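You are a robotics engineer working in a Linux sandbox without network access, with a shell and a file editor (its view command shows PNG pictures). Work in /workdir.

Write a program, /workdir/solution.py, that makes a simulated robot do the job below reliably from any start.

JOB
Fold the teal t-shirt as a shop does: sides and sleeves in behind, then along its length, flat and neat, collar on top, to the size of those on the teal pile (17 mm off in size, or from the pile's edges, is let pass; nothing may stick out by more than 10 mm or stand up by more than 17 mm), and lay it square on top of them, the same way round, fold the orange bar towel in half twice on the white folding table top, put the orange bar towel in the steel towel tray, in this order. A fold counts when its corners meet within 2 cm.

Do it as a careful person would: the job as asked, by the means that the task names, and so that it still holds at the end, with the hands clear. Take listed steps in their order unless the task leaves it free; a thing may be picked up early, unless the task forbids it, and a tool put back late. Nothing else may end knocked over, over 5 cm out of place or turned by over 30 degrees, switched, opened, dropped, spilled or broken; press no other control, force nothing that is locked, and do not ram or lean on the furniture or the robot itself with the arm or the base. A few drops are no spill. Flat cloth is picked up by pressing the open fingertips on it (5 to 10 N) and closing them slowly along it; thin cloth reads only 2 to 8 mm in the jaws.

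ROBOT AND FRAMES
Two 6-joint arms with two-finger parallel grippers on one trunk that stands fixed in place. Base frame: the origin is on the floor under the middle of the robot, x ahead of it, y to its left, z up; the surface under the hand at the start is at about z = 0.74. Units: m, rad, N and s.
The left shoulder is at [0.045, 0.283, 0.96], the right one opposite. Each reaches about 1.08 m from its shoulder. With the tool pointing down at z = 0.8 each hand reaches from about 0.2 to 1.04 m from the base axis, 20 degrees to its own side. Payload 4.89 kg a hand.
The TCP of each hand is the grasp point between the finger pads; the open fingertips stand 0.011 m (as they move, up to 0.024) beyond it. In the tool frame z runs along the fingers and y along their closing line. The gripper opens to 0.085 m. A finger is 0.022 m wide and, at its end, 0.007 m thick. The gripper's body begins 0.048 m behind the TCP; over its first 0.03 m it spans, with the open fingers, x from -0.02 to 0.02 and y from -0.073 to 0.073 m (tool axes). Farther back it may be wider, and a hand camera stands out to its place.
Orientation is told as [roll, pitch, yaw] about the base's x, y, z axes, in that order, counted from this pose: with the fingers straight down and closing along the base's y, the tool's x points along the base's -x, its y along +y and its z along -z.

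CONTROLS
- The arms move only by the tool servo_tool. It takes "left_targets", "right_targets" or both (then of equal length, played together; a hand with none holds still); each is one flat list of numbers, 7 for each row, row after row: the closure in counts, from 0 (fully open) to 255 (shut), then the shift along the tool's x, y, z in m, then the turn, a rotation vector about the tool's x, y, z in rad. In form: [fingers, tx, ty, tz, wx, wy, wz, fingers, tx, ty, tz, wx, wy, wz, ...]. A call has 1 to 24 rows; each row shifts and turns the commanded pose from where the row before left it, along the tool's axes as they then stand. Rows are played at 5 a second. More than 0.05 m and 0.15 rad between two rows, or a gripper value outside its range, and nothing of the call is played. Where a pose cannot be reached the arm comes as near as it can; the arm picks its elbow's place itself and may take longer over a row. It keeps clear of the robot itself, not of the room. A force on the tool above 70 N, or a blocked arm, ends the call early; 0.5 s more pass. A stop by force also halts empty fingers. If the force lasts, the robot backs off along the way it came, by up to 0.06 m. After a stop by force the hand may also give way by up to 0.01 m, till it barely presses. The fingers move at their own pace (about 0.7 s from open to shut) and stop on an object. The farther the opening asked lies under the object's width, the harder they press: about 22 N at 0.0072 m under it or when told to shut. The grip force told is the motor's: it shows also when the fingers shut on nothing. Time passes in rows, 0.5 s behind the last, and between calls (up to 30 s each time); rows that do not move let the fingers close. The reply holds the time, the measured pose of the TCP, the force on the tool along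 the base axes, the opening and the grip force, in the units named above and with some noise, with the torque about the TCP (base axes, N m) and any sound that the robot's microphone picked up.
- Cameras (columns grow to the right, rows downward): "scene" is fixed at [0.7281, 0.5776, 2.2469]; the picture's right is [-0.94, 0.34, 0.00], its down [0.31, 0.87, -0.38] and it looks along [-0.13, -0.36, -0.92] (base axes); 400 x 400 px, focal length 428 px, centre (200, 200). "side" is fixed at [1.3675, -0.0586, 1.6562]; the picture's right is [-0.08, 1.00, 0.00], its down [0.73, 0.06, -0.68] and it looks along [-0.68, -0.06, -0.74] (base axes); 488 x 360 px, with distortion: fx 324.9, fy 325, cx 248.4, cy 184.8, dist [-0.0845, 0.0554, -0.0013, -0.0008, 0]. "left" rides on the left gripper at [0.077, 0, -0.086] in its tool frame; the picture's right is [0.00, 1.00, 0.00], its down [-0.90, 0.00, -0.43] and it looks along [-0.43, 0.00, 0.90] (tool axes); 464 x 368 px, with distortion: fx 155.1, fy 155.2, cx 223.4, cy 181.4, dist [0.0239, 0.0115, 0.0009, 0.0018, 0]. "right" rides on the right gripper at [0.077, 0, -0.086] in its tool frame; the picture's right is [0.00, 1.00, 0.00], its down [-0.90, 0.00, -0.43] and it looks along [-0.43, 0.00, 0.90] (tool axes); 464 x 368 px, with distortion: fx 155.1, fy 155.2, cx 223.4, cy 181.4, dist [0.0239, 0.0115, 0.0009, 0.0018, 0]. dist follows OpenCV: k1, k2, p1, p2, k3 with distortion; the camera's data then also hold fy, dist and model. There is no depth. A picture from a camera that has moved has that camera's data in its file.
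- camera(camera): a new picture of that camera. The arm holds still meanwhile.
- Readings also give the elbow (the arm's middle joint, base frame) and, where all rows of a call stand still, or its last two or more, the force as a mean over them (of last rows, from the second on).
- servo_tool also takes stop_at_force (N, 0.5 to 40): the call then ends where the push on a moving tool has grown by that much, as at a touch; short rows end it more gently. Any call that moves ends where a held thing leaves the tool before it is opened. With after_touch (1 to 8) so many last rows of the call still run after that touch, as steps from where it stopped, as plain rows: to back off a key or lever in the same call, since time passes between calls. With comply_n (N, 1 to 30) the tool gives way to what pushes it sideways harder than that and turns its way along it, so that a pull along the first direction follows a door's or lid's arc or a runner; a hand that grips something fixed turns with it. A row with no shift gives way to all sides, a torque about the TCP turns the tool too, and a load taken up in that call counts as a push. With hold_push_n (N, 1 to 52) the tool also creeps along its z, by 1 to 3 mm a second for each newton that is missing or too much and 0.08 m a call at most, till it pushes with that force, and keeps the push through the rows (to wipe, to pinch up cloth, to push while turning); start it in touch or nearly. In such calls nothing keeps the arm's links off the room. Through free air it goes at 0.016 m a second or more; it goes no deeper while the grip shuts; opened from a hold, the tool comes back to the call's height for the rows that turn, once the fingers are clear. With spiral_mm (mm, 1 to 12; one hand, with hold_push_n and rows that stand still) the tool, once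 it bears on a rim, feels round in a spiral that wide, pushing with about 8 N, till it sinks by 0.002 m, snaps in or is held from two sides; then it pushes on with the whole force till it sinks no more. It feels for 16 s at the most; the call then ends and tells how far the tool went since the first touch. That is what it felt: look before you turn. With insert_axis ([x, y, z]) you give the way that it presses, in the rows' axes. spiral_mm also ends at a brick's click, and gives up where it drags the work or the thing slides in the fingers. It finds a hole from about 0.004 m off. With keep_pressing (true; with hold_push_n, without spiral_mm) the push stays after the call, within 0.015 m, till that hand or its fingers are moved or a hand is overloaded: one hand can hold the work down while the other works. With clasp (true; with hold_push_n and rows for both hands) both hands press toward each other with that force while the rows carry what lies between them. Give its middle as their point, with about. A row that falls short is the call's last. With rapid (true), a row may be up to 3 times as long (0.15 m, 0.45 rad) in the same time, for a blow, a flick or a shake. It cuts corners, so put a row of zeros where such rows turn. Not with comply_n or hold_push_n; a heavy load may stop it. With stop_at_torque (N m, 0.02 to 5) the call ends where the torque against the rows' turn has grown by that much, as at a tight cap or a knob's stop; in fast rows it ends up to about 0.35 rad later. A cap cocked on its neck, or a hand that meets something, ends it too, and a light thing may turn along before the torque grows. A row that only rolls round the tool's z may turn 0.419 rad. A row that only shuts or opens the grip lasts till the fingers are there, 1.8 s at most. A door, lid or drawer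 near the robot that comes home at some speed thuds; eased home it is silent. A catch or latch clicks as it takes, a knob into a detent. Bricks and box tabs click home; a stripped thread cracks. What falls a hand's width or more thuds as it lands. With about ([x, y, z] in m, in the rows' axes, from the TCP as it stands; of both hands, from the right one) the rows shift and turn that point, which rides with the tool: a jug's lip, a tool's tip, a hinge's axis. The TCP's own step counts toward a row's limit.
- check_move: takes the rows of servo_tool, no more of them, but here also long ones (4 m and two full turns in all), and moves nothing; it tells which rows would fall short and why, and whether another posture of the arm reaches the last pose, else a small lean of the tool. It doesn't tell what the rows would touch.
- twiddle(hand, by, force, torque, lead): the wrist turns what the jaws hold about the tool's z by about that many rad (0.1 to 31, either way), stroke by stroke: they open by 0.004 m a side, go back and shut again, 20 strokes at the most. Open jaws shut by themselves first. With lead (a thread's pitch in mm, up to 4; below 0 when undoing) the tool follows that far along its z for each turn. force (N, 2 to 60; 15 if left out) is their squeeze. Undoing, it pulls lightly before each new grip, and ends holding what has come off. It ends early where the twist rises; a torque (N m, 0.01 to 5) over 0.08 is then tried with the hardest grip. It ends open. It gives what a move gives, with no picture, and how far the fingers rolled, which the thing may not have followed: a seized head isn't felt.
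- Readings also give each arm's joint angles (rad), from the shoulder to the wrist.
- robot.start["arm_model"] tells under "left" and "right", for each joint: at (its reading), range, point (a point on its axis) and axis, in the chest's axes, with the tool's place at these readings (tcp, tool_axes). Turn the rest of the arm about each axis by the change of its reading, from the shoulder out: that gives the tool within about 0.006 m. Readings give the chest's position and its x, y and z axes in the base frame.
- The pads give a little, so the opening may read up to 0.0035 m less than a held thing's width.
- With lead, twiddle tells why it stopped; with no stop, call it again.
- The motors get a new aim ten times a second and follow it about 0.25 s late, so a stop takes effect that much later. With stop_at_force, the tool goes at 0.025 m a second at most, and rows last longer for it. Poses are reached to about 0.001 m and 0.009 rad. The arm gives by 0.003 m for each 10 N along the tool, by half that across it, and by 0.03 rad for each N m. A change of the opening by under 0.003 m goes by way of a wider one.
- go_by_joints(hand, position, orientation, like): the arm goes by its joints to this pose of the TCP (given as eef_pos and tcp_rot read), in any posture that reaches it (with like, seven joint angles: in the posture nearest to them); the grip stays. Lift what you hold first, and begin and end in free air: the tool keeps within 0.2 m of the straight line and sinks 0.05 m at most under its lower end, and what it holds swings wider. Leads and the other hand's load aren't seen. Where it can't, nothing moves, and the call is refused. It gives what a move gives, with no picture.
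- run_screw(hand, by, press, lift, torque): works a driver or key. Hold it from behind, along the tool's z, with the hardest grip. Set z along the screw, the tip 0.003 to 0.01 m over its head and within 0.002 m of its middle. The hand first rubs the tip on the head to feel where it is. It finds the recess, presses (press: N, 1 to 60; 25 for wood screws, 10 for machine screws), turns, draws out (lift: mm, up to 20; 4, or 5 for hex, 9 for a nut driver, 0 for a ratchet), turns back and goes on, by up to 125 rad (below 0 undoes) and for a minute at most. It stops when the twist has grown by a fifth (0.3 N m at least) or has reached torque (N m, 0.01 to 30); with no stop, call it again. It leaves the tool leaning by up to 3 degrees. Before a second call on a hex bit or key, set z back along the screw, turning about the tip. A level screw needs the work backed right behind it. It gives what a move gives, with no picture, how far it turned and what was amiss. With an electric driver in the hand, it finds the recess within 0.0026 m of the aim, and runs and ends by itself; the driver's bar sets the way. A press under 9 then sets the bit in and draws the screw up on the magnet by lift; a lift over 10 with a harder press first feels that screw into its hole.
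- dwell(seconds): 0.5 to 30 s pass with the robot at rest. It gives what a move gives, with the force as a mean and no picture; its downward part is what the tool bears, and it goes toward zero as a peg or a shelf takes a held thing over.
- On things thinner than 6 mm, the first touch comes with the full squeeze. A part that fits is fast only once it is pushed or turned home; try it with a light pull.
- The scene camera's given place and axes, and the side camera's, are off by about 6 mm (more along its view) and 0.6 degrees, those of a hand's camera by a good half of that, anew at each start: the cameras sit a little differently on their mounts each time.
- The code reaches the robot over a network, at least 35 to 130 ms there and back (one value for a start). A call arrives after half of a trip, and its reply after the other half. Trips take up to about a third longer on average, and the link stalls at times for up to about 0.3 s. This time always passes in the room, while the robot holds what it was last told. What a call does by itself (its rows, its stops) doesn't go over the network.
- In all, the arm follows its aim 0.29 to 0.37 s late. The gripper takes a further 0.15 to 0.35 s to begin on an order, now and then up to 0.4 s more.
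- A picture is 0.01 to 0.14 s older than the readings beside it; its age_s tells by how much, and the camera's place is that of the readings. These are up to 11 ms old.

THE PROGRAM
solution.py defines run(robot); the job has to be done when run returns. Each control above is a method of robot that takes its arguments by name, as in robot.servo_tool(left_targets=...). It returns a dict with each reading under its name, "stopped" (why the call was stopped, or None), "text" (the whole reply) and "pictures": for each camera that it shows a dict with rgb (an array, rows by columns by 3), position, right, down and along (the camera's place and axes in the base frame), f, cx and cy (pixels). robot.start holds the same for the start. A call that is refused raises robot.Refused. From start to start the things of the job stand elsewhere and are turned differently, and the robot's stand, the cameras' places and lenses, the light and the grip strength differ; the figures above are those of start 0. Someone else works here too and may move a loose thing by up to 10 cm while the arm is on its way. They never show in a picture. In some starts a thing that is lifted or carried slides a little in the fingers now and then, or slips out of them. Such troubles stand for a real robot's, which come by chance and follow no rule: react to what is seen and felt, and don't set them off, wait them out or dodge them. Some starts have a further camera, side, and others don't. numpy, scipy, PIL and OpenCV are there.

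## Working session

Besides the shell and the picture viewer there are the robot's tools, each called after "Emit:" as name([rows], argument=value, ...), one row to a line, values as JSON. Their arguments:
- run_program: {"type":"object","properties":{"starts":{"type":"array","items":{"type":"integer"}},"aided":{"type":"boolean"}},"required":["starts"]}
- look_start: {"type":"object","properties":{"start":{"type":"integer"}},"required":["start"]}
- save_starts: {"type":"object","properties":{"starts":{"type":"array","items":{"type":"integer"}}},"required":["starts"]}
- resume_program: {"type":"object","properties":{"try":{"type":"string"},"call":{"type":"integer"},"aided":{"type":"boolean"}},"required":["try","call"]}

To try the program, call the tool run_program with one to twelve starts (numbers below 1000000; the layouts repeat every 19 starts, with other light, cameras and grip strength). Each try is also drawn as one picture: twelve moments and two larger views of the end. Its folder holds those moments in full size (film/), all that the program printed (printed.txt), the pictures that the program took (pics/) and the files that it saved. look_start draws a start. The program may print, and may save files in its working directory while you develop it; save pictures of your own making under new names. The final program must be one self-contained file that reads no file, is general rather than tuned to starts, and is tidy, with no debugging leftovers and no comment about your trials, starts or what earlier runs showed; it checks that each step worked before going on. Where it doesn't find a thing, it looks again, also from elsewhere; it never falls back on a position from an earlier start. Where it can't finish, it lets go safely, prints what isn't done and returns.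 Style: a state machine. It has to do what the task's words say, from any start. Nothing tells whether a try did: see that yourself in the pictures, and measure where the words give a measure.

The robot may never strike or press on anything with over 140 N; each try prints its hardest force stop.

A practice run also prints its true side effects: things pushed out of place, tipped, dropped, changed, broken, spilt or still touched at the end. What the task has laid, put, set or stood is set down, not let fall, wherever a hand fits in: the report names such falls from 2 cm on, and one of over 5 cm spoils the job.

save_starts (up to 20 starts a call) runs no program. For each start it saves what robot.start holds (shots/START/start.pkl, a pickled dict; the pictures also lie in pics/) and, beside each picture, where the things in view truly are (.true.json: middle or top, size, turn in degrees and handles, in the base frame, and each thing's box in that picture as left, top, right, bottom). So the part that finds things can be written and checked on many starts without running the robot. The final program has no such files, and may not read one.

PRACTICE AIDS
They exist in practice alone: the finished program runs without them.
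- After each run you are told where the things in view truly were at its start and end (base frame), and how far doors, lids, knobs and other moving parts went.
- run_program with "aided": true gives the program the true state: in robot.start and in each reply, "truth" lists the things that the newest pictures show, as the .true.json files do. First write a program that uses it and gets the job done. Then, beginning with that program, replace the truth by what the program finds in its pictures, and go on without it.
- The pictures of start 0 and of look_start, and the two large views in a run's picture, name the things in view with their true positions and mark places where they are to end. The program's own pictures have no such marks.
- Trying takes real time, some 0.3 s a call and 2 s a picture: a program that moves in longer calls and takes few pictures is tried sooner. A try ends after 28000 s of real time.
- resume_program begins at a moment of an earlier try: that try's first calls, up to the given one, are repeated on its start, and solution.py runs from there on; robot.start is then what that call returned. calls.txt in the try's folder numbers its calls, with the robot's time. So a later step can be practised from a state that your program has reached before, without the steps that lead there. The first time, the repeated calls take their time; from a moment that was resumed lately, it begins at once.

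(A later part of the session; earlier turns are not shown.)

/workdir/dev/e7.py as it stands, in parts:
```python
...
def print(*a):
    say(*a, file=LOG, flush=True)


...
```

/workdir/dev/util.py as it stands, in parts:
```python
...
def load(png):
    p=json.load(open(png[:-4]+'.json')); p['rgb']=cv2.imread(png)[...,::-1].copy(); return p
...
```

```bash
cd /workdir; cat dev/log.py; cat dev/x1.py; cat dev/x2.py; cat dev/build.py; cat dev/dry.py; cat dev/dryall.sh
```

```text
import time
T0 = time.time()
LOG = open("log.txt", "w")
V = {}
PICS = [0]


def note(*a):
    print(*a, file=LOG, flush=True)


def show(A, tag, hands=HANDS):
    r = A.reply
    note("  ", tag, "t=%.1f real=%.0f" % (r["time"], time.time() - T0), r["stopped"] or "", *["| %s %s w%.1f f%.0f Fz%.1f" % (h[0], np.round(A.measured(h)[:6], 3).tolist(), 1000 * A.width(h), r[h + "_grip_force"], A.push(h)) for h in hands])


def truth(A, name):
    for o in A.reply.get("truth") or []:
        if o["name"] == name: note("   TRUTH", name[:6], o["centre"], o.get("corners", o.get("yaw")), o.get("top_z", ""))


def spy(cls, name, after=None, before=None):
    real = getattr(cls, name)

    def wrapped(self, *a, **k):
        if before: before(self, *a, **k)
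        out = real(self, *a, **k)
        if after: after(self, out, *a, **k)
        return out
    setattr(cls, name, wrapped)


def counted(self, out, camera):
    PICS[0] += 1


def play_note(self, out, paths, **k):
    if not out: show(self, "CUT " + self.reply["text"][:200].replace("\n", " "))


spy(Arms, "picture", counted)
spy(Arms, "play", play_note)
spy(Fingers, "gather", lambda s, o, hands, *a, **k: show(s.arms, "gathered", hands))
spy(Fingers, "shut", lambda s, o, hands: show(s.arms, "shut", hands))
spy(Fingers, "carry", lambda s, o, goals, *a: show(s.arms, "carried", list(goals)))
spy(Fingers, "pat", lambda s, o, spots, *a: show(s.arms, "patted", list(spots)))
spy(Eyes, "cloth", lambda s, o, centre, colour, *a: (note("   pics", PICS[0] - 2, PICS[0] - 1), truth(s.arms, "teal t-shirt" if colour == "teal" else "orange bar towel")))
spy(Eyes, "pile", lambda s, o, *a: (note("   pile", o.origin.round(4), "%.1f" % np.degrees(o.angle)), truth(s.arms, "folded teal t-shirt")))
spy(Eyes, "tray", lambda s, o, *a: (note("   tray", o.origin.round(4), "%.1f" % np.degrees(o.angle)), truth(s.arms, "steel towel tray")))


def fit_note(f):
    note("   fit", f.origin.round(4), "%.1f err %.4f %.4f" % (np.degrees(f.angle), f.error, f.worst), "extent", f.local.min(0).round(3), f.local.max(0).round(3))


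spy(Job, "inspect_shirt", lambda s, o: fit_note(s.shirt))
spy(Job, "inspect_towel", lambda s, o: fit_note(s.towel))


def hover_pics(self, out, spots, *a):
    if len(spots) == 2 and V.get("hoverpics"):
        note("   hoverpics", PICS[0])
        for h in spots: self.arms.picture(h)


def over_pics(self, out, goals, *a):
    if all(self.arms.at[h][2] > 0.92 for h in goals) and V.get("overpics"):
        note("   overpics", PICS[0])
        for h in goals: self.arms.picture(h)


spy(Fingers, "hover", hover_pics)
spy(Fingers, "carry", over_pics)


class Dev(Job):
    def press_creases(self):
        if V["iron"]: return super().press_creases()
        self.pressed = True
        return State.STACK_SHIRT

    def neaten_stack(self):
        A, pile, h = self.arms, self.pile, self.near
        pts = pile.to_local(self.eyes.cloth(pile.origin, "teal", 0.795, 0.28))
        note("   stack", pts.min(0).round(3), pts.max(0).round(3))
        end = np.percentile(pts[:, 0], 5)
        body = pts[(pts[:, 0] < end + 0.06) & (pts[:, 0] > end + 0.02), 1]; mid = (body.min() + body.max()) / 2
        across = closing_yaw(pile.across); along = closing_yaw(pile.along, -SIDE[h] * np.pi / 2)
        z = V["z"]
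        rows = {"end": (0.044, [(pile.point(end + 0.012, mid + t), across) for t in (-0.055, -0.033, 0.033, 0.055, 0)]),
                "end3": (0.044, [(pile.point(end + 0.012, mid + t), across) for t in (-0.056, 0, 0.056)]),
                "ridge": (0.044, [(pile.point(end + 0.036, mid + t), across) for t in (-0.055, 0, 0.055)]),
                "sides": (0.06, [(pile.point(s, mid + t), along) for s, t in ((-0.02, -0.075), (0.06, -0.075), (0.06, 0.075), (-0.02, 0.075))]),
                "middle": (0.07, [(pile.point(s, mid), across) for s in (-0.04, 0.0, 0.04, 0.085)])}
        for name in V["pats"]:
            opening, spots = rows[name]
            self.fingers.pat({h: spots}, opening, z, 0.045); note("   PAT", name); truth(A, "teal t-shirt")
        xy = pile.point(end + 0.015, mid)
        A.go({h: [pose(xy, 0.83, across, 0.044), pose(xy, z + 0.01, across, 0.044), pose(xy, z - 0.0035, across, 0.044)] + [pose(xy, z - 0.0035, across, 0.044)] * 2}); show(A, "force", [h])
        pts = pile.to_local(self.eyes.cloth(pile.origin, "teal", 0.795, 0.28))
        note("   stack", pts.min(0).round(3), pts.max(0).round(3)); truth(A, "folded teal t-shirt")
        self.height = 0.38
        return State.INSPECT_TOWEL if V.get("towel", 1) else State.DONE


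def run(robot):
    V.update(VARIANTS[robot.start["left_eef_pos"][0]]); note(V)
    globals().update({k: v for k, v in V.items() if k.isupper()})
    job, state = Dev(robot), State.FIND_THINGS
    robot_hook = getattr(robot, "hook", None) if type(robot).__name__ == "Mock" else None
    for _ in range(20):
        if state is State.DONE: break
        note(state.name, "t=%.1f" % job.arms.reply["time"])
        try:
            new = getattr(job, state.name.lower())()
            if robot_hook: robot_hook(state.name, job)
            state = new
        except Trouble as e:
            show(job.arms, "TROUBLE %s" % e); print("TROUBLE", state.name, e)
            job.arms.go({h: [job.arms.changed(h, width=0.03), job.arms.changed(h, 0.05 * UP, 0.03)] for h in HANDS})
            job.arms.park()
            break


def profile(A, h, centre, d, tag):
    yaw = heading(d); centre = np.minimum(centre, (0.81, 9))
    up = pose(centre - 0.2 * d, 0.9, yaw, OPEN); down = pose(centre - 0.13 * d, 0.835, yaw, OPEN, -0.85 * d)
    try:
        A.go({h: [A.raised(h), up]})
    except Trouble:
        return
    A.play({h: [A.at[h], down]}); note("   profile", tag, PICS[0]); A.picture(h); A.play({h: [A.at[h], up]})


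class Dev(Job):
    def fold_under(self, points, way, paths, opening, least, top=1):
        A = self.arms
        A.park()
        spots, goals = self.fingers.share_out(points, way, paths)
        self.fingers.hover(spots, opening)
        self.fingers.pinch(HANDS, TABLE + 0.002, least)
        h = min(spots, key=lambda h: np.linalg.norm(spots[h][0] - points[1]))
        self.fingers.carry({k: g[:top + 1] for k, g in goals.items()})
        note("   liftpic", PICS[0]); A.picture(h)
        self.fingers.carry({k: [0.45 * g[top] + 0.55 * g[top + 1]] for k, g in goals.items()})
        A.picture(h)
        self.fingers.carry({k: g[top + 1:] for k, g in goals.items()})
        self.fingers.let_go(HANDS, 0.02, 0.01 * way)

    def fold_first_side(self):
        side = -np.sign(self.shirt.across @ (self.pile.origin - self.shirt.origin))
        way = side * self.shirt.across
        points = [self.shirt.point(along, side * across) for along, across in zip(SIDE_GRIPS, FIRST_CREASE)]
        h = V.get("h1")
        path = [(-0.02, 0.07), (-0.07, h), (h - 0.1, 0.035), (h - 0.07, 0.03)] if h else [(-0.02, 0.08), (-0.09, 0.175), (0.06, 0.035), (0.09, 0.03)]
        self.fold_under(points, way, [path, path], SIDE_OPENING, 0.0024)
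        self.shirt_at, self.height = self.shirt.point(0.22, side * 0.03), 0.42
        return State.INSPECT_SHIRT

    def fold_second_side(self):
        side, ridge = self.folded_side, SIDE_OPENING / 2
        edge = self.shirt.edge(1, side * FOLDED_SIDE[0][1], (0.03, 0.4))
        points = [self.shirt.point(along, edge(along) - side * width) for along, width in zip(SIDE_GRIPS, STRIP_WIDTH)]
        h = V.get("h2")
        if h:
            paths = [[(-ridge - 0.015, 0.06), (-ridge - 0.05, h), (-ridge - h, h), (-ridge - 0.02, 0.033), (-ridge + 0.002, 0.03)]] * 2
        else:
            paths = [[(width - ridge) * direction(angle) - (width, 0) for angle in np.radians([22, 45, 68, 90])]
                     + [(-ridge - 0.02, 0.033), (-ridge + 0.002, 0.03)] for width in STRIP_WIDTH]
        self.fold_under(points, -side * self.shirt.across, paths, SIDE_OPENING, 0.0024, 2 if h else 3)
        self.shirt_at, self.height = self.shirt.point(0.22, 0), 0.3
        return State.INSPECT_SHIRT

    def press_creases(self):
        self.pressed = True
        return State.STACK_SHIRT

    def neaten_stack(self):
        A, pile, h = self.arms, self.pile, self.near
        pts = pile.to_local(self.eyes.cloth(pile.origin, "teal", 0.795, 0.28))
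        note("   stack", pts.min(0).round(3), pts.max(0).round(3))
        d = pile.across * np.sign(pile.across[1]) * SIDE[h]
        if V.get("nopat"): return State.DONE
        end = np.percentile(pts[:, 0], 5)
        body = pts[(pts[:, 0] < end + 0.06) & (pts[:, 0] > end + 0.02), 1]; mid = (body.min() + body.max()) / 2
        yaw = closing_yaw(pile.across)
        groups = [[(0.013, t) for t in (-0.03, -0.01, 0.01, 0.03)] + [(0.038, t) for t in (0.023, 0, -0.023)],
                  [(0.07, -0.03), (0.07, 0.03), (0.095, 0), (0.115, 0.03), (0.115, -0.03)],
                  [(0.14, 0), (0.16, -0.03), (0.16, 0.03), (0.19, 0.03), (0.19, -0.03)]]
        for g in groups:
            self.fingers.pat({h: [(pile.point(end + s, mid + t), yaw) for s, t in g]}, OPEN, 0.787, 0.045); truth(A, "teal t-shirt")
        profile(A, h, pile.origin, d, "after")
        pts = pile.to_local(self.eyes.cloth(pile.origin, "teal", 0.795, 0.28))
        note("   stack", pts.min(0).round(3), pts.max(0).round(3)); truth(A, "folded teal t-shirt")
        return State.DONE


def run(robot):
    V.update(VARIANTS.get(robot.start["left_eef_pos"][0]) or list(VARIANTS.values())[0]); note(V)
    globals().update({k: v for k, v in V.items() if k.isupper()})
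    job, state = Dev(robot), State.FIND_THINGS
    robot_hook = getattr(robot, "hook", None) if type(robot).__name__ == "Mock" else None
    for _ in range(20):
        if state is State.DONE: break
        note(state.name, "t=%.1f" % job.arms.reply["time"])
        try:
            new = getattr(job, state.name.lower())()
            if robot_hook: robot_hook(state.name, job)
            state = new
        except Trouble as e:
            show(job.arms, "TROUBLE %s" % e); print("TROUBLE", state.name, e)
            job.arms.go({h: [job.arms.changed(h, width=0.03), job.arms.changed(h, 0.05 * UP, 0.03)] for h in HANDS})
            job.arms.park()
            break
import sys,pickle
# usage: build.py exp.py "{start:variant,...}"
V=eval(sys.argv[2])
K={pickle.load(open(f'shots/{s}/start.pkl','rb'))['left_eef_pos'][0]:v for s,v in V.items()}
assert len(K)==len(V)
open('solution.py','w').write(''.join(open(f).read() for f in ['dev/motion.py','dev/vision.py','dev/job.py','dev/log.py',sys.argv[1]])+'\n\nVARIANTS = %r\n'%K)
print(list(V))
"""dry run with drawn cameras and scripted cloth"""
import sys; sys.path.insert(0,'dev')
import mock; from mock import *
G=runpy.run_path('solution.py'); G=G['run'].__globals__
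P=G['Place']; ss=G['shirt_shape']; bs=G['box_shape']; F,D=G['FLAT_SIDE'],G['FOLDED_SIDE']
class Mock(mock.Mock):
    def __init__(s,n):
        super().__init__(n); T=s.T
        C=np.array(T['teal t-shirt']['corners'])[:,:2]; hem=C[2:].mean(0)
        s.shirt=P(hem,M.heading(C[:2].mean(0)-hem)); s.shape=ss(F,F); s.z=0.742
        o=T['folded teal t-shirt']; s.pile=P(o['centre'][:2],np.radians(o['yaw']+90))
        o=T['towel tray']; s.tray=P(o['top'][:2],np.radians(o['yaw']))
        s.towel=P(T['orange bar towel']['centre'][:2],0.1); s.tsize=G['TOWEL_SIZE'].copy()
        s.sg=-np.sign(s.shirt.across@(s.pile.origin-hem))
    def hook(s,name,job):
        if name=='FOLD_FIRST_SIDE': s.shirt=P(s.shirt.point(0,0.1*s.sg),s.shirt.angle); s.shape=ss(*[D,F][::int(s.sg)])
        if name=='FOLD_SECOND_SIDE': s.shape=ss(D,D)
        if name=='STACK_SHIRT': s.shirt=s.pile; s.shape=G['PILE_SHAPE']*1.04; s.z=0.795
        if name=='SLIDE_TOWEL': s.towel=P(job.towel_at,0.15)
        if name=='FOLD_TOWEL_ONCE': s.towel=P(job.towel_at,0.15); s.tsize[1]/=2
        if name=='FOLD_TOWEL_TWICE': s.towel=P(job.towel_at,0.15); s.tsize[0]/=2
        if name=='PUT_TOWEL_IN_TRAY': s.towel=s.tray
    def camera(s,camera):
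        r=s.reply(); p=dict(s.start['pictures'][camera]); R=s.R[camera]
        p.update(position=s.p[camera]+R@(0.077,0,-0.086),right=R[:,1],down=R@(-0.903,0,-0.43),along=R@(-0.43,0,0.903),dist=None)
        im=np.full((368,464,3),205,np.uint8)
        def px(poly,z):
            u,v=G['project'](p,np.column_stack([poly,np.full(len(poly),z)])); return [np.round(np.clip(np.stack([u,v],1),-3000,3000)*16).astype(np.int32)]
        def dense(poly): return np.vstack([np.linspace(a,b,12) for a,b in zip(poly,np.roll(poly,-1,0))])
        def fill(poly,z,c):
            if np.linalg.norm(poly.mean(0)-p['position'][:2])<2.2*(p['position'][2]-z): cv2.fillPoly(im,px(dense(poly),z),c,cv2.LINE_AA,4)
        fill(s.tray.to_base(bs(G['TRAY_RIM']+0.01)),0.755,(60,60,65)); fill(s.tray.to_base(bs(G['TRAY_RIM']-0.01)),0.755,(170,170,180))
        fill(s.pile.to_base(G['PILE_SHAPE']),0.772,(35,95,110)); fill(s.shirt.to_base(s.shape),s.z,(50,115,130)); fill(s.towel.to_base(bs(s.tsize)),0.743,(190,110,60))
        p['rgb']=im; r['pictures'][camera]=p; s.t+=0.3
        return r
    def reply(s):
        r=super().reply()
        for h in M.HANDS: r[h+'_grip_force']=22
        return r
if __name__=='__main__':
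  for n in eval(sys.argv[1]):
    m=Mock(n); t=time.process_time(); G['run'](m); print('START',n,'calls',m.calls,'sim %.0f cpu %.0f'%(m.t,time.process_time()-t))
#!/bin/bash
# dry-runs solution.py for two lists of starts in parallel
for k in 0 1; do (d=/tmp/dry$k; mkdir -p $d; cd $d; ln -sfn /workdir/dev dev; ln -sfn /workdir/shots shots; cp /workdir/solution.py .; OMP_NUM_THREADS=1 OPENBLAS_NUM_THREADS=1 python dev/dry.py "($1)[$k::2]" > out.txt 2>&1) & done; wait; cat /tmp/dry0/out.txt /tmp/dry1/out.txt
```

```bash
cd /workdir; python -c "
import json
d=json.load(open('shots/0/pics/000_scene.true.json')) if __import__('os').path.exists('shots/0/pics/000_scene.true.json') else None
print(json.dumps(d)[:3500])
"; ls shots/0 shots/0/pics; ls runs; ls runs/010* | head -30; cat dev/lg.sh dev/st.sh dev/cs.py dev/tag.py dev/vw.py dev/at.py dev/util.py dev/mock.py
```

```text
{"time_s": 0.0, "things": [{"name": "teal t-shirt", "centre": [0.689, 0.05, 0.742], "corners": [[0.552, 0.291, 0.743], [0.597, -0.212, 0.743], [0.934, -0.096, 0.742], [0.905, 0.236, 0.742]], "top_z": 0.748, "box": [88, 155, 222, 290]}, {"name": "orange bar towel", "centre": [0.774, -0.39, 0.741], "corners": [[0.598, -0.507, 0.742], [0.933, -0.529, 0.741], [0.949, -0.271, 0.741], [0.615, -0.251, 0.742]], "top_z": 0.75, "box": [63, 99, 157, 170]}, {"name": "white folding table top", "top": [0.62, 0.05, 0.74], "size": [1.29, 0.69], "yaw": 90.0}, {"name": "towel tray", "top": [0.432, 0.435, 0.744], "size": [0.229, 0.189], "yaw": -90.0}, {"name": "folded teal t-shirt", "centre": [0.74, 0.412, 0.771], "size": [0.189, 0.229, 0.021], "yaw": 119.0, "tilt": 0, "foot_top_z": [0.761, 0.782], "box": [140, 285, 218, 365]}, {"name": "folded teal t-shirt", "centre": [0.738, 0.423, 0.75], "size": [0.189, 0.229, 0.021],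 "yaw": 116.0, "tilt": 0, "foot_top_z": [0.738, 0.762], "box": [142, 323, 218, 368]}, {"name": "steel towel tray", "centre": [0.432, 0.435, 0.75], "size": [0.235, 0.195, 0.02], "yaw": -90.0, "tilt": 0, "foot_top_z": [0.74, 0.76], "box": [229, 259, 307, 342]}]}
shots/0:
pics
start.pkl

shots/0/pics:
000_left.json
000_left.png
000_left.true.json
000_right.json
000_right.png
000_right.true.json
000_scene.json
000_scene.png
000_scene.true.json
000_side.json
000_side.png
000_side.true.json
002_start0
003_start0
003_start1
003_start6
005_start0
005_start1
005_start10
005_start12
005_start13
005_start14
005_start2
005_start4
005_start6
005_start7
005_start8
005_start9
006_start0
006_start1
006_start10
006_start12
006_start13
006_start14
006_start2
006_start4
006_start6
006_start7
006_start8
006_start9
007_start0
007_start1
007_start10
007_start12
007_start13
007_start14
007_start2
007_start4
007_start6
007_start7
007_start8
007_start9
008_start0
008_start1
008_start10
008_start12
008_start13
008_start14
008_start2
008_start4
008_start6
008_start7
008_start8
008_start9
009_start190
009_start191
009_start192
009_start193
009_start194
009_start195
009_start196
009_start197
009_start198
009_start199
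009_start200
009_start201
010_start0
010_start10
010_start13
010_start14
010_start16
010_start18
010_start2
010_start3
010_start5
010_start6
010_start7
010_start9
011_start0
011_start1
011_start10
011_start14
011_start16
011_start17
011_start2
011_start3
011_start4
011_start5
011_start6
011_start7
012_start16
runs/010_start0:
calls.txt
film
film.png
log.txt
pics
printed.txt
solution.py

runs/010_start10:
calls.txt
film
film.png
log.txt
pics
printed.txt
solution.py

runs/010_start13:
calls.txt
film
film.png
log.txt
pics
printed.txt
solution.py

runs/010_start14:
calls.txt
film
#!/bin/bash
# usage: lg.sh RUN START : compact log
sed -e 's/\[[^]]*\] w/w/g' -e 's/ real=[0-9]*//' runs/$1_start$2/log.txt | grep -v "gathered\|pics \|TRUTH folded\|TRUTH steel" | cut -c1-${3:-170}
#!/bin/bash
r=$1; shift
for s in $@; do echo "$s $(head -1 runs/${r}_start$s/log.txt | tr -d "{}' " | cut -c1-150)"; grep "TRUTH teal\|  stack\|TROUBLE\|CUT" runs/${r}_start$s/log.txt | sed -e 's/TRUTH teal t \[[^,]*,[^,]*, \([^]]*\)\] \[\[.*\]\]/\1/' | cut -c1-70| tr -d '\n'; echo; done
import sys,re,numpy as np
run=sys.argv[1]
for s in eval(sys.argv[2]):
    L=open(f'runs/{run}_start{s}/log.txt').read().split('\n')
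    P=[l for l in L if 'TRUTH folded' in l and '0.771]' in l]; 
    if not P: continue
    m=re.search(r'\[(.*?)\] (\S+)',P[-1]); c=np.array(eval(m[1]))[:2]; a=np.radians(float(m[2])+90); R=np.array([[np.cos(a),np.sin(a)],[-np.sin(a),np.cos(a)]])
    T=[l for l in L if 'TRUTH teal' in l]; t=T[-1]; C=np.array(eval(re.search(r'(\[\[.*\]\])',t)[1])); q=(C[:,:2]-c)@R.T*1000
    top=q[q[:,0]>0]; bot=q[q[:,0]<0]
    st=[l for l in L if l.strip().startswith('stack')]
    strip=[l for l in L if l.strip().startswith('fit')][2]
    print(s,'collar',top[np.argsort(top[:,1])].round().astype(int).tolist(),'w %.0f'%np.ptp(top[:,1]),'fold',bot[np.argsort(bot[:,1])].round().astype(int).tolist(),'w %.0f'%np.ptp(bot[:,1]),t.split()[-1],st[-1].strip(),strip.split('extent')[1])
"""tag.py RUN starts tag k n cols scale [flip]: montage of the n pictures from the k-th logged tag"""
import sys,glob,subprocess,cv2,numpy as np
run=sys.argv[1]; S=eval(sys.argv[2]); tag=sys.argv[3]; ks=eval(sys.argv[4]); n=int(sys.argv[5]); cols=int(sys.argv[6]); sc=float(sys.argv[7]); crop=eval(sys.argv[8]) if len(sys.argv)>8 else None
ims=[]
for s in S:
    F=[f for f in sorted(glob.glob(f'runs/{run}_start{s}/pics/*.png')) if '/000_' not in f]
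    L=[int(l.split()[-1]) for l in open(f'runs/{run}_start{s}/log.txt') if l.strip().startswith(tag)]
    for k in ks:
        for j in range(n):
            im=cv2.imread(F[L[k]+j]) if k<len(L) else np.zeros((368,464,3),np.uint8)
            if crop: im=im[crop[0]:crop[1],crop[2]:crop[3]]
            if tag=='profile': im=im[::-1,::-1]
            im=cv2.resize(im,None,fx=sc,fy=sc,interpolation=cv2.INTER_CUBIC); cv2.putText(im,f'{s}:{k}.{j}',(4,16),0,0.6,(0,0,255),2); ims.append(im)
while len(ims)%cols: ims.append(ims[0]*0)
cv2.imwrite('dev/o.png',np.vstack([np.hstack(ims[i:i+cols]) for i in range(0,len(ims),cols)]))
"""vw.py RUN starts what [out]: what = list of (STATE, k[, j]) -> k-th look logged in that state; drawn from above"""
import sys,glob,re; sys.path.insert(0,'dev')
from tmpl import *
def looks(run,s):
    L=open(f'runs/{run}_start{s}/log.txt').read().split('\n'); F=[f for f in sorted(glob.glob(f'runs/{run}_start{s}/pics/*.png')) if '/000_' not in f]
    out=[]; prev=state=None
    for i,l in enumerate(L):
        if re.match(r'^[A-Z_]+ t=',l): prev,state=state,l.split()[0]
        if l.strip().startswith('pics'):
            a,b=map(int,l.split()[1:3]); fit=next((x for x in L[i+1:i+3] if x.strip().startswith('fit')),None)
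            if fit: m=re.match(r'\s*fit \[(.*?)\] (\S+)',fit); fit=(np.array(m[1].split(),float),np.radians(float(m[2])))
            out.append(dict(state=state,prev=prev,files=(F[a],F[b]),fit=fit))
    return out
def tile(run,s,name,k,j=0,res=0.001):
    T=truth(s%19); LL=[l for l in looks(run,s) if l['state']==name or (l['prev']==name and l['state'].startswith('INSPECT'))]
    if name.startswith(('NEATEN','CHECK')): LL=[l for l in LL if l['state']==name]
    size={'NEATEN_STACK':(0.15,0.13),'CHECK_STACK':(0.15,0.13),'CHECK_TRAY':(0.15,0.13),'FOLD_TOWEL_TWICE':(0.12,0.1),'FOLD_TOWEL_ONCE':(0.19,0.1),'SLIDE_TOWEL':(0.19,0.16),'FOLD_FIRST_SIDE':(0.25,0.28),'FIND_THINGS':(0.25,0.28)}.get(name,(0.25,0.13))
    try: l=LL[k]
    except IndexError: return np.zeros((len(np.arange(size[0],-size[0],-res)),len(np.arange(-size[1],size[1],res)),3),np.uint8)
    box=None; z=0.745
    if 'STACK' in name and name!='STACK_SHIRT': p=T['folded teal t-shirt']; c=p['centre'][:2]; a=np.radians(p['yaw']+90); box=(0.1145,0.0945); z=0.796
    elif name=='CHECK_TRAY': p=T['towel tray']; c=p['top'][:2]; a=np.radians(p['yaw'])
    elif l['fit'] is None: c=np.array(load(l['files'][0])['position'][:2]); a=0
    else:
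        c,a=l['fit']
        if 'TOWEL' not in name: c=c+0.22*np.array([np.cos(a),np.sin(a)])
    u=np.array([np.cos(a),np.sin(a)])
    im,ok=warp(load(l['files'][j]),np.array(c),u,-size[0],size[0],size[1],z,res); im=np.ascontiguousarray(im.clip(0,255).astype(np.uint8))
    if box:
        q=lambda s,t:(int((t+size[1])/res),int((size[0]-s)/res)); cv2.rectangle(im,q(box[0],-box[1]),q(-box[0],box[1]),(255,0,0),1)
    cv2.putText(im,str(s),(4,16),0,0.6,(255,0,0),2); return im
if __name__=='__main__':
    run=sys.argv[1]; S=eval(sys.argv[2]); rows=[]; per=int(sys.argv[4]) if len(sys.argv)>4 else 6
    for w in sys.argv[3].split(','):
        p=w.split(':'); ims=[tile(run,s,p[0],int(p[1]) if len(p)>1 else 0,int(p[2]) if len(p)>2 else 0,float(p[3]) if len(p)>3 else 0.001) for s in S]
        while len(ims)%per: ims.append(ims[0]*0)
        rows+=[np.hstack(ims[i:i+per]) for i in range(0,len(ims),per)]
    W=max(r.shape[1] for r in rows); save('dev/o.png',np.vstack([np.pad(r,((0,0),(0,W-r.shape[1]),(0,0))) for r in rows]))
"""at.py RUN STATE k starts: the call that ended just before the k-th entry of a state"""
import sys,re
for s in eval(sys.argv[4]):
    t=[float(l.split('t=')[1]) for l in open(f'runs/{sys.argv[1]}_start{s}/log.txt') if l.startswith(sys.argv[2]+' t=')][int(sys.argv[3])]
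    print(s,[l.split()[0] for l in open(f'runs/{sys.argv[1]}_start{s}/calls.txt') if abs(float(l.split()[1])-t)<0.051])
import numpy as np, cv2, pickle, json
def project(p, P):
    d=P-np.asarray(p['position'])
    x=d@np.asarray(p['right']); y=d@np.asarray(p['down']); z=d@np.asarray(p['along'])
    z=np.where(z>1e-3,z,np.nan)
    x=x/z;y=y/z
    if p.get('dist') is not None:
        k1,k2,p1,p2,k3=p['dist']; r2=x*x+y*y
        g=1+k1*r2+k2*r2*r2+k3*r2**3
        x,y=x*g+2*p1*x*y+p2*(r2+2*x*x), y*g+p1*(r2+2*y*y)+2*p2*x*y
    return p['f']*x+p['cx'], p.get('fy',p['f'])*y+p['cy']
def ortho(p,x0,x1,y0,y1,z=0.742,res=0.001):
    # rows: x increasing downward ; cols: y increasing to right
    xs=np.arange(x0,x1,res); ys=np.arange(y0,y1,res)
    X,Y=np.meshgrid(xs,ys,indexing='ij')
    u,v=project(p,np.stack([X,Y,np.full_like(X,z)],-1))
    u=np.nan_to_num(u,nan=-10); v=np.nan_to_num(v,nan=-10)
    return cv2.remap(p['rgb'],(u-0.5).astype(np.float32),(v-0.5).astype(np.float32),cv2.INTER_CUBIC)
def grid(im,x0,y0,res=0.001,step=0.05):
    im=im.copy()
    H,W=im.shape[:2]
    ov=im.copy()
    for k in range(int(np.ceil(x0/step)),int((x0+H*res)/step)+1):
        r=int(round((k*step-x0)/res)); cv2.line(ov,(0,r),(W,r),(255,0,0),1); cv2.putText(im,f'{k*step:.2f}',(2,r-2),0,0.35,(255,0,0),1);cv2.putText(ov,f'{k*step:.2f}',(2,r-2),0,0.35,(255,0,0),1)
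    for k in range(int(np.ceil(y0/step)),int((y0+W*res)/step)+1):
        c=int(round((k*step-y0)/res)); cv2.line(ov,(c,0),(c,H),(255,0,0),1); cv2.putText(im,f'{k*step:.2f}',(c+2,10),0,0.35,(255,0,0),1);cv2.putText(ov,f'{k*step:.2f}',(c+2,10),0,0.35,(255,0,0),1)
    return cv2.addWeighted(im,0.75,ov,0.25,0)
def load(png):
    p=json.load(open(png[:-4]+'.json')); p['rgb']=cv2.imread(png)[...,::-1].copy(); return p
def save(name,im): cv2.imwrite(name,np.ascontiguousarray(im[...,::-1]))
"""kinematic mock: flat drawing of things, no cloth physics; checks rows and code paths"""
import sys,pickle,json,runpy,time; sys.path.insert(0,'dev')
import numpy as np, cv2
from scipy.spatial.transform import Rotation as Rot
import motion as M
class Refused(Exception): pass
class Mock:
    Refused=Refused
    def __init__(s,n):
        s.start=pickle.load(open(f'shots/{n}/start.pkl','rb'))
        from tmpl import truth
        s.T=truth(n); s.start['truth']=list(s.T.values()); s.t=0
        s.p={h:np.array(s.start[h+'_eef_pos']) for h in M.HANDS}; s.R={h:M.TOOL_DOWN.copy() for h in M.HANDS}; s.g={h:0 for h in M.HANDS}; s.calls=0
    def reply(s):
        r=dict(time=s.t,stopped=None,text='',pictures={},truth=[])
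        for h in M.HANDS:
            r[h+'_eef_pos']=s.p[h].tolist(); r[h+'_tcp_rot']=Rot.from_matrix(s.R[h]@M.TOOL_DOWN).as_euler('xyz').tolist()
            r[h+'_grip_width']=max(0.005,0.085*(1-s.g[h]/255)); r[h+'_grip_force']=0; r[h+'_wrist_force']=[0,0,0]
        return r
    def servo_tool(s,left_targets=None,right_targets=None,**o):
        rows={h:np.reshape(v,(-1,7)) for h,v in zip(M.HANDS,(left_targets,right_targets)) if v is not None}
        n=len(next(iter(rows.values()))); assert 1<=n<=24 and all(len(v)==n for v in rows.values())
        for i in range(n):
            for h,v in rows.items():
                r=v[i]
                if np.linalg.norm(r[1:4])>0.05 or np.linalg.norm(r[4:])>0.15: raise Refused(f'row {i} {r}')
                s.p[h]=s.p[h]+s.R[h]@r[1:4]; s.R[h]=s.R[h]@Rot.from_rotvec(r[4:]).as_matrix(); s.g[h]=r[0]
            P={h:M.posture(h,(s.p[h]+M.TIP*s.R[h][:,2])[None],s.R[h][None]) for h in M.HANDS}
            g=M.gaps(P['left'][0],P['right'][0]).min()
            if g<0.033 or min(P[h][1][0] for h in M.HANDS)<0.006: print('MOCK tight',g,[P[h][1] for h in M.HANDS])
        s.t+=0.2*n+0.5; s.calls+=1
        return s.reply()
    def dwell(s,seconds): s.t+=seconds; return s.reply()
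    def camera(s,camera):
        r=s.reply(); r['pictures'][camera]=s.start['pictures'].get(camera); return r
```

```bash
cd /workdir; grep -l hoverpics runs/010*/log.txt | xargs grep -c "   hoverpics\|   overpics"; cat dev/tmpl.py | head -50; python dev/tag.py 010 "[0,5]" hoverpics "[0,1,2,3]" 2 4 0.8
```

```text
runs/010_start0/log.txt:4
runs/010_start10/log.txt:4
runs/010_start13/log.txt:8
runs/010_start14/log.txt:8
runs/010_start16/log.txt:8
runs/010_start18/log.txt:8
runs/010_start2/log.txt:8
runs/010_start3/log.txt:4
runs/010_start5/log.txt:8
runs/010_start6/log.txt:4
runs/010_start7/log.txt:8
runs/010_start9/log.txt:8
import sys; sys.path.insert(0,'dev')
from util import *
def truth(s):
    T={}
    for c in ('side','scene','left','right'):
        for o in json.load(open(f'shots/{s}/pics/000_{c}.true.json'))['things']:
            k=o['name']
            if k=='folded teal t-shirt' and o['centre'][2]<0.76: k='low'
            T[k]=o
    import os
    if os.path.exists(f'/workdir/runs/009_start{190+s%19}/truth.json'): T={**json.load(open(f'/workdir/runs/009_start{190+s%19}/truth.json')),**T}
    return T
def warp(p,org,u,s0,s1,w,z,res):
    v=np.array([u[1],-u[0]])
    S,Tt=np.meshgrid(np.arange(s1,s0,-res),np.arange(-w,w,res),indexing='ij')
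    P=np.concatenate([org+S[...,None]*u+Tt[...,None]*v,np.full(S.shape+(1,),z)],-1)
    a,b=project(p,P); a=np.nan_to_num(a,nan=-10).astype(np.float32); b=np.nan_to_num(b,nan=-10).astype(np.float32)
    im=cv2.remap(p['rgb'],a-0.5,b-0.5,cv2.INTER_CUBIC).astype(float)
    ok=(a>2)&(a<462)&(b>2)&(b<208)
    return im,ok
if __name__=='__main__':
    acc=0;n=0;acc2=0;n2=0
    for s in range(19):
        T=truth(s); d=pickle.load(open(f'shots/{s}/start.pkl','rb'))
        C=np.array(T['teal t-shirt']['corners'])[:,:2]; hem=C[2:].mean(0); u=C[:2].mean(0)-hem; u/=np.linalg.norm(u)
        for h in('left','right'):
            im,ok=warp(d['pictures'][h],hem,u,-0.03,0.48,0.29,0.742,0.0006)
            acc=acc+im*ok[...,None]; n=n+ok[...,None]
        if 'folded teal t-shirt' in T:
            p=T['folded teal t-shirt']; a=np.radians(p['yaw']-90); pu=-np.array([np.cos(a),np.sin(a)])
            for h in('left','right'):
                if abs(d[h+'_eef_pos'][1]-p['centre'][1])>0.3: continue
                im,ok=warp(d['pictures'][h],np.array(p['centre'][:2]),pu,-0.255,0.255,0.16,0.776,0.0006)
                acc2=acc2+im*ok[...,None]; n2=n2+ok[...,None]
    A=(acc/np.maximum(n,1)).astype(np.uint8); B=(acc2/np.maximum(n2,1)).astype(np.uint8)
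    f=A.astype(float); m=((f[...,1]-f[...,0])/(f[...,1]+f[...,0]+1)>0.13).astype(np.uint8)
    m=cv2.morphologyEx(m,cv2.MORPH_OPEN,np.ones((3,3)))
    c=max(cv2.findContours(m,cv2.RETR_EXTERNAL,cv2.CHAIN_APPROX_NONE)[0],key=cv2.contourArea)
    ap=cv2.approxPolyDP(c,2.5,True)[:,0]
    print(np.round(np.c_[0.48-ap[:,1]*0.0006,-0.29+ap[:,0]*0.0006],4))
    H=min(A.shape[0],B.shape[0])
    save('dev/o.png',np.hstack([grid(A,-0.48,-0.29,0.0006)[:H],grid(B,-0.255,-0.16,0.0006)[:H]]))
```

View /workdir/dev/o.png

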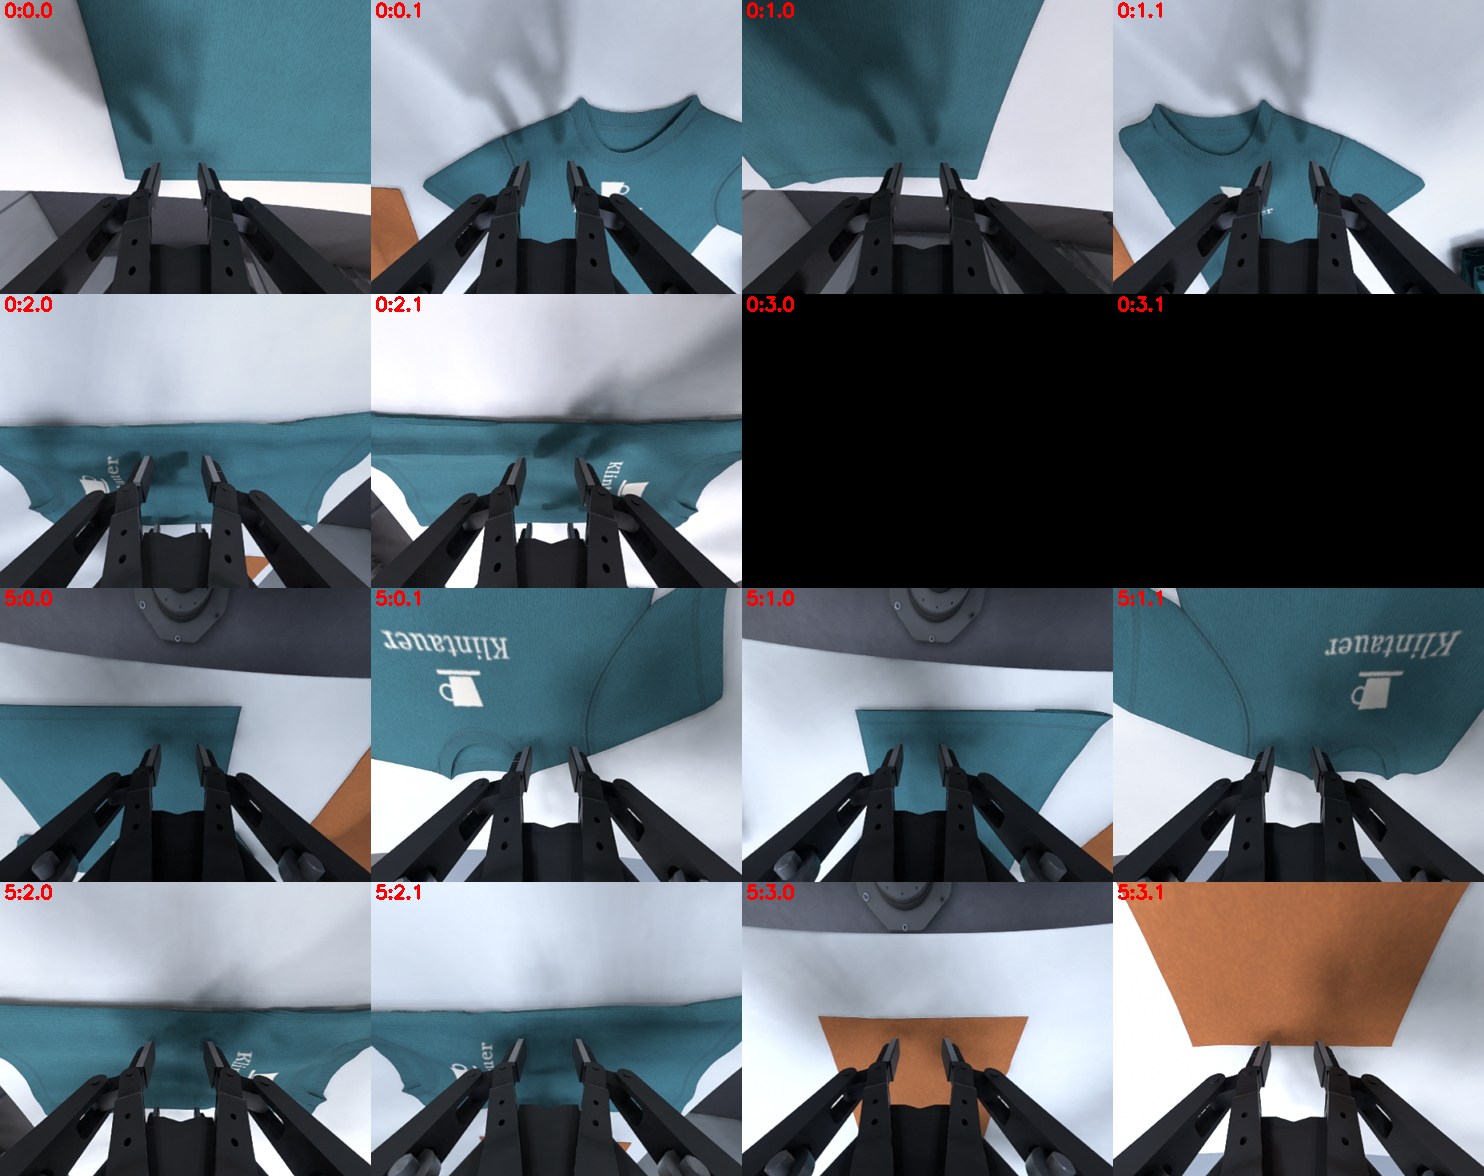

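```bash
cd /workdir; grep -A1 -B1 "   overpics" runs/010_start5/log.txt | cut -c1-200; python dev/tag.py 010 "[0,5,13,16]" overpics "[0,1]" 2 4 0.8
```

```text
   carried t=188.4 real=2001  | l [0.711, -0.395, 1.032, -1.81, -0.454, 0.603] w7.4 f15 Fz-0.7 | r [0.685, -0.506, 1.03, 1.335, -0.003, -0.005] w7.0 f17 Fz-0.8
   overpics 20
   carried t=192.1 real=2155  | l [0.495, -0.343, 0.816, -1.808, 0.007, 0.047] w7.3 f15 Fz0.1 | r [0.467, -0.452, 0.814, 1.337, -0.013, -0.047] w7.0 f17 Fz0.1
--
   carried t=415.3 real=3057  | r [0.589, 0.033, 0.931, -1.573, -0.004, -0.002] w2.8 f40 Fz0.5
   overpics 40
   carried t=421.5 real=3081  | r [1.056, -0.523, 0.932, -1.723, -0.437, 0.04] w3.3 f40 Fz-0.9
   overpics 41
   carried t=425.4 real=3098  | r [0.865, -0.491, 0.766, -1.723, -0.051, 0.006] w2.8 f40 Fz0.0
```

View /workdir/dev/o.png

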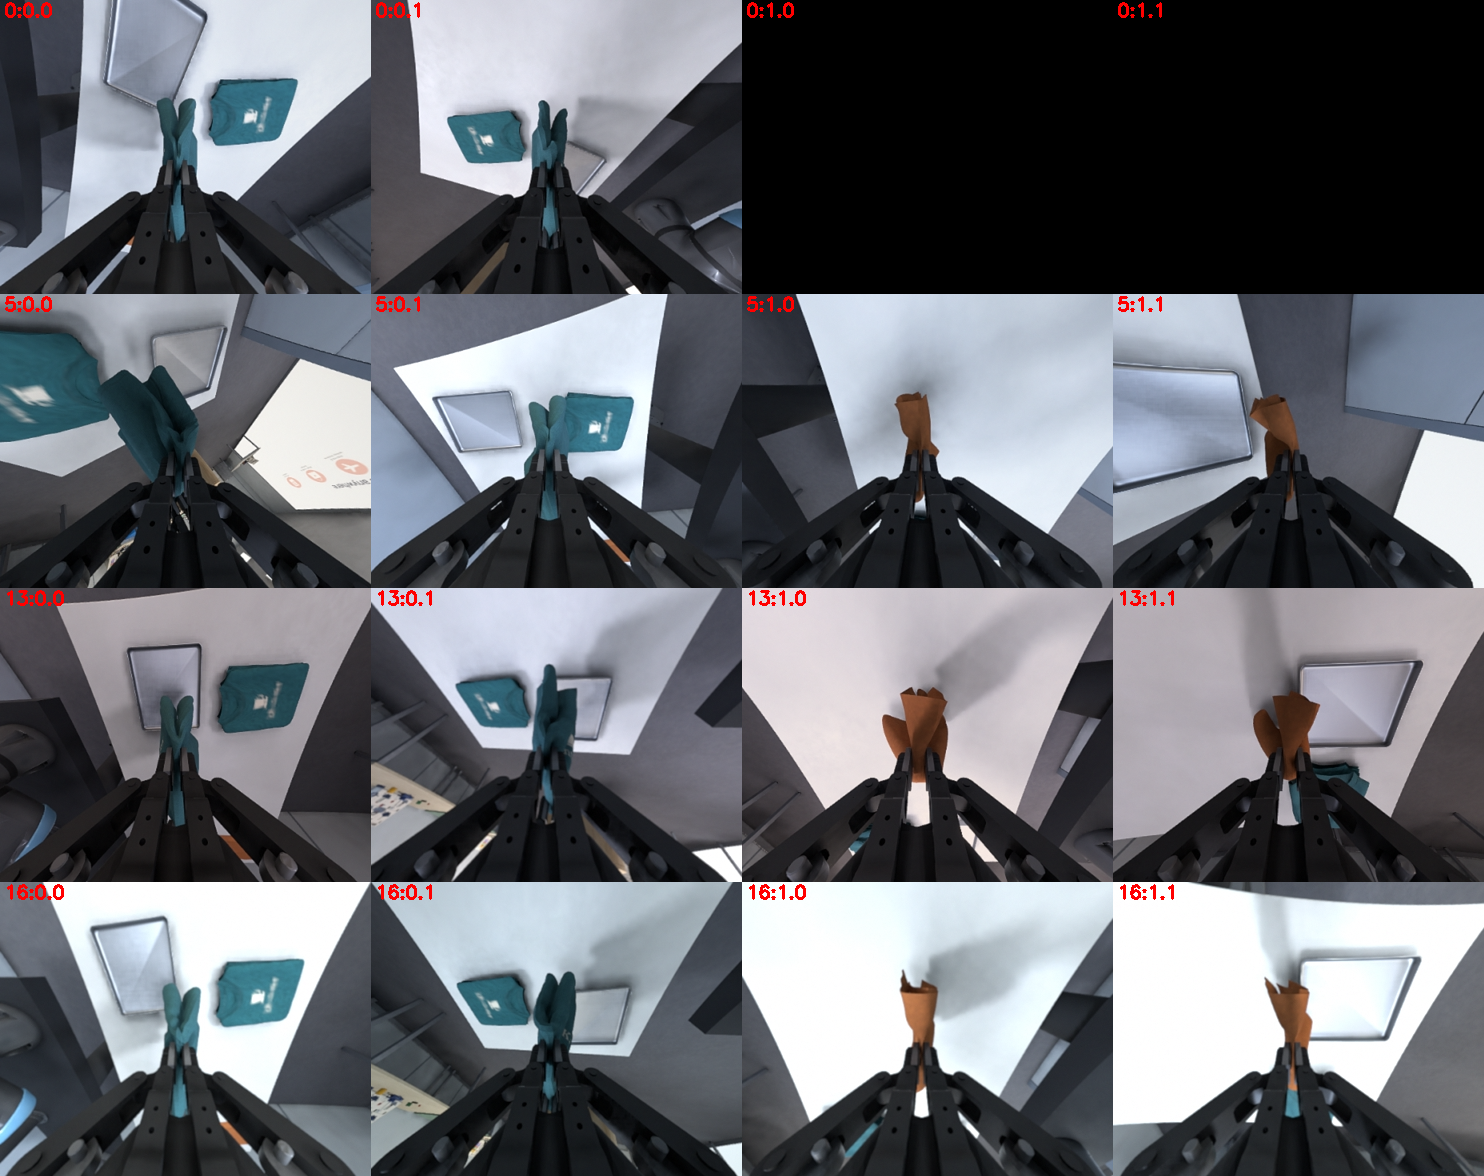

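```bash
cd /workdir; for s in 2 5 7 9 13 14 16 18; do echo "== $s"; bash dev/lg.sh 010 $s 130 | sed -n '/FOLD_TOWEL_ONCE/,$p' | grep "shut\|fit\|TOWEL\|TROUBLE" | sed -e 's/t=[0-9.]*//' | tr -s ' ' | tr '\n' ';' | cut -c1-900; echo; done; python dev/vw.py 010 "[2,5,7,9,13,14,16,18]" FOLD_TOWEL_TWICE:0,CHECK_TRAY:0 8
```

```text
== 2
FOLD_TOWEL_ONCE ; shut | l w2.8 f15 Fz6.6 | r w2.4 f41 Fz8.3;INSPECT_TOWEL ; fit [ 0.6362 -0.0388] -9.9 err 0.0012 0.0068 extent [-0.177 -0.066] [0.175 0.067];FOLD_TOWEL_TWICE ; shut | l w3.2 f41 Fz4.7; shut | r w4.3 f41 Fz0.9;INSPECT_TOWEL ; fit [ 0.5868 -0.0248] -8.3 err 0.0021 0.0062 extent [-0.089 -0.069] [0.091 0.068];PUT_TOWEL_IN_TRAY ; shut | l w6.2 f28 Fz10.4;

== 5
FOLD_TOWEL_ONCE ; shut | l w2.5 f40 Fz5.4 | r w2.6 f40 Fz5.7;INSPECT_TOWEL ; fit [0.6317 0.0382] 1.3 err 0.0010 0.0053 extent [-0.173 -0.067] [0.175 0.066];FOLD_TOWEL_TWICE ; shut | r w3.2 f39 Fz5.9; shut | l w4.5 f40 Fz1.5;INSPECT_TOWEL ; fit [0.5786 0.0331] -0.1 err 0.0022 0.0069 extent [-0.088 -0.067] [0.093 0.069];PUT_TOWEL_IN_TRAY ; shut | r w2.9 f40 Fz1.5; shut | r w3.1 f40 Fz5.1;

== 7
FOLD_TOWEL_ONCE ; shut | l w2.4 f23 Fz1.6 | r w2.3 f18 Fz1.1;INSPECT_TOWEL ; fit [0.6359 0.0379] 5.7 err 0.0015 0.0032 extent [-0.171 -0.066] [0.173 0.065];FOLD_TOWEL_TWICE ; shut | r w3.9 f23 Fz-0.6; shut | l w5.9 f22 Fz1.1;INSPECT_TOWEL ; fit [0.5877 0.0339] 7.2 err 0.0011 0.0032 extent [-0.087 -0.066] [0.086 0.068];PUT_TOWEL_IN_TRAY ; shut | r w12.3 f20 Fz2.4;

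== 9
FOLD_TOWEL_ONCE ; shut | l w2.3 f24 Fz2.0 | r w2.4 f24 Fz2.0;INSPECT_TOWEL ; fit [ 0.6347 -0.0394] -2.7 err 0.0017 0.0037 extent [-0.172 -0.065] [0.169 0.065];FOLD_TOWEL_TWICE ; shut | l w4.0 f23 Fz0.4; shut | r w5.0 f23 Fz0.6;INSPECT_TOWEL ; fit [ 0.5837 -0.036 ] -3.5 err 0.0012 0.0029 extent [-0.087 -0.068] [0.087 0.066];PUT_TOWEL_IN_TRAY ; shut | l w4.9 f24 Fz1.3;

== 13
FOLD_TOWEL_ONCE ; shut | l w2.5 f16 Fz3.7 | r w2.6 f21 Fz0.8;INSPECT_TOWEL ; fit [ 0.6316 -0.0388] -3.8 err 0.0010 0.0040 extent [-0.174 -0.066] [0.171 0.066];FOLD_TOWEL_TWICE ; shut | l w3.7 f21 Fz4.2; shut | r w4.9 f21 Fz0.4;INSPECT_TOWEL ; fit [ 0.5828 -0.0314] -4.2 err 0.0014 0.0038 extent [-0.088 -0.068] [0.087 0.067];PUT_TOWEL_IN_TRAY ; shut | l w12.9 f19 Fz5.8;

== 14
FOLD_TOWEL_ONCE ; shut | l w2.5 f22 Fz6.4 | r w2.5 f24 Fz5.6;INSPECT_TOWEL ; fit [ 0.6406 -0.039 ] -10.8 err 0.0012 0.0050 extent [-0.176 -0.066] [0.173 0.066];FOLD_TOWEL_TWICE ; shut | l w8.5 f17 Fz6.2; shut | r w2.3 f24 Fz0.1;INSPECT_TOWEL ; fit [ 0.5942 -0.0197] -14.4 err 0.0103 0.0452 extent [-0.091 -0.07 ] [0.11 0.111];PUT_TOWEL_IN_TRAY ; shut | l w2.7 f21 Fz3.5; shut | l w2.9 f20 Fz3.9; shut | l w3.5 f19 Fz3.6;

== 16
FOLD_TOWEL_ONCE ; shut | l w2.3 f45 Fz4.1 | r w2.6 f16 Fz7.6;INSPECT_TOWEL ; fit [ 0.6262 -0.0414] 4.1 err 0.0016 0.0036 extent [-0.173 -0.065] [0.17 0.065];FOLD_TOWEL_TWICE ; shut | l w2.8 f45 Fz0.7; shut | r w3.9 f45 Fz0.2;INSPECT_TOWEL ; fit [ 0.576 -0.0405] 6.3 err 0.0012 0.0030 extent [-0.087 -0.068] [0.087 0.066];PUT_TOWEL_IN_TRAY ; shut | l w4.0 f44 Fz4.2;

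== 18
FOLD_TOWEL_ONCE ; shut | l w2.3 f33 Fz6.8 | r w2.3 f33 Fz-0.4;INSPECT_TOWEL ; fit [ 0.6325 -0.0385] 1.3 err 0.0017 0.0085 extent [-0.179 -0.067] [0.177 0.067];FOLD_TOWEL_TWICE ; shut | l w3.5 f33 Fz5.0; shut | r w5.0 f20 Fz-0.2;INSPECT_TOWEL ; fit [ 0.5798 -0.0392] 1.7 err 0.0024 0.0057 extent [-0.09 -0.069] [0.089 0.068];PUT_TOWEL_IN_TRAY ; shut | l w5.4 f22 Fz5.7;
```

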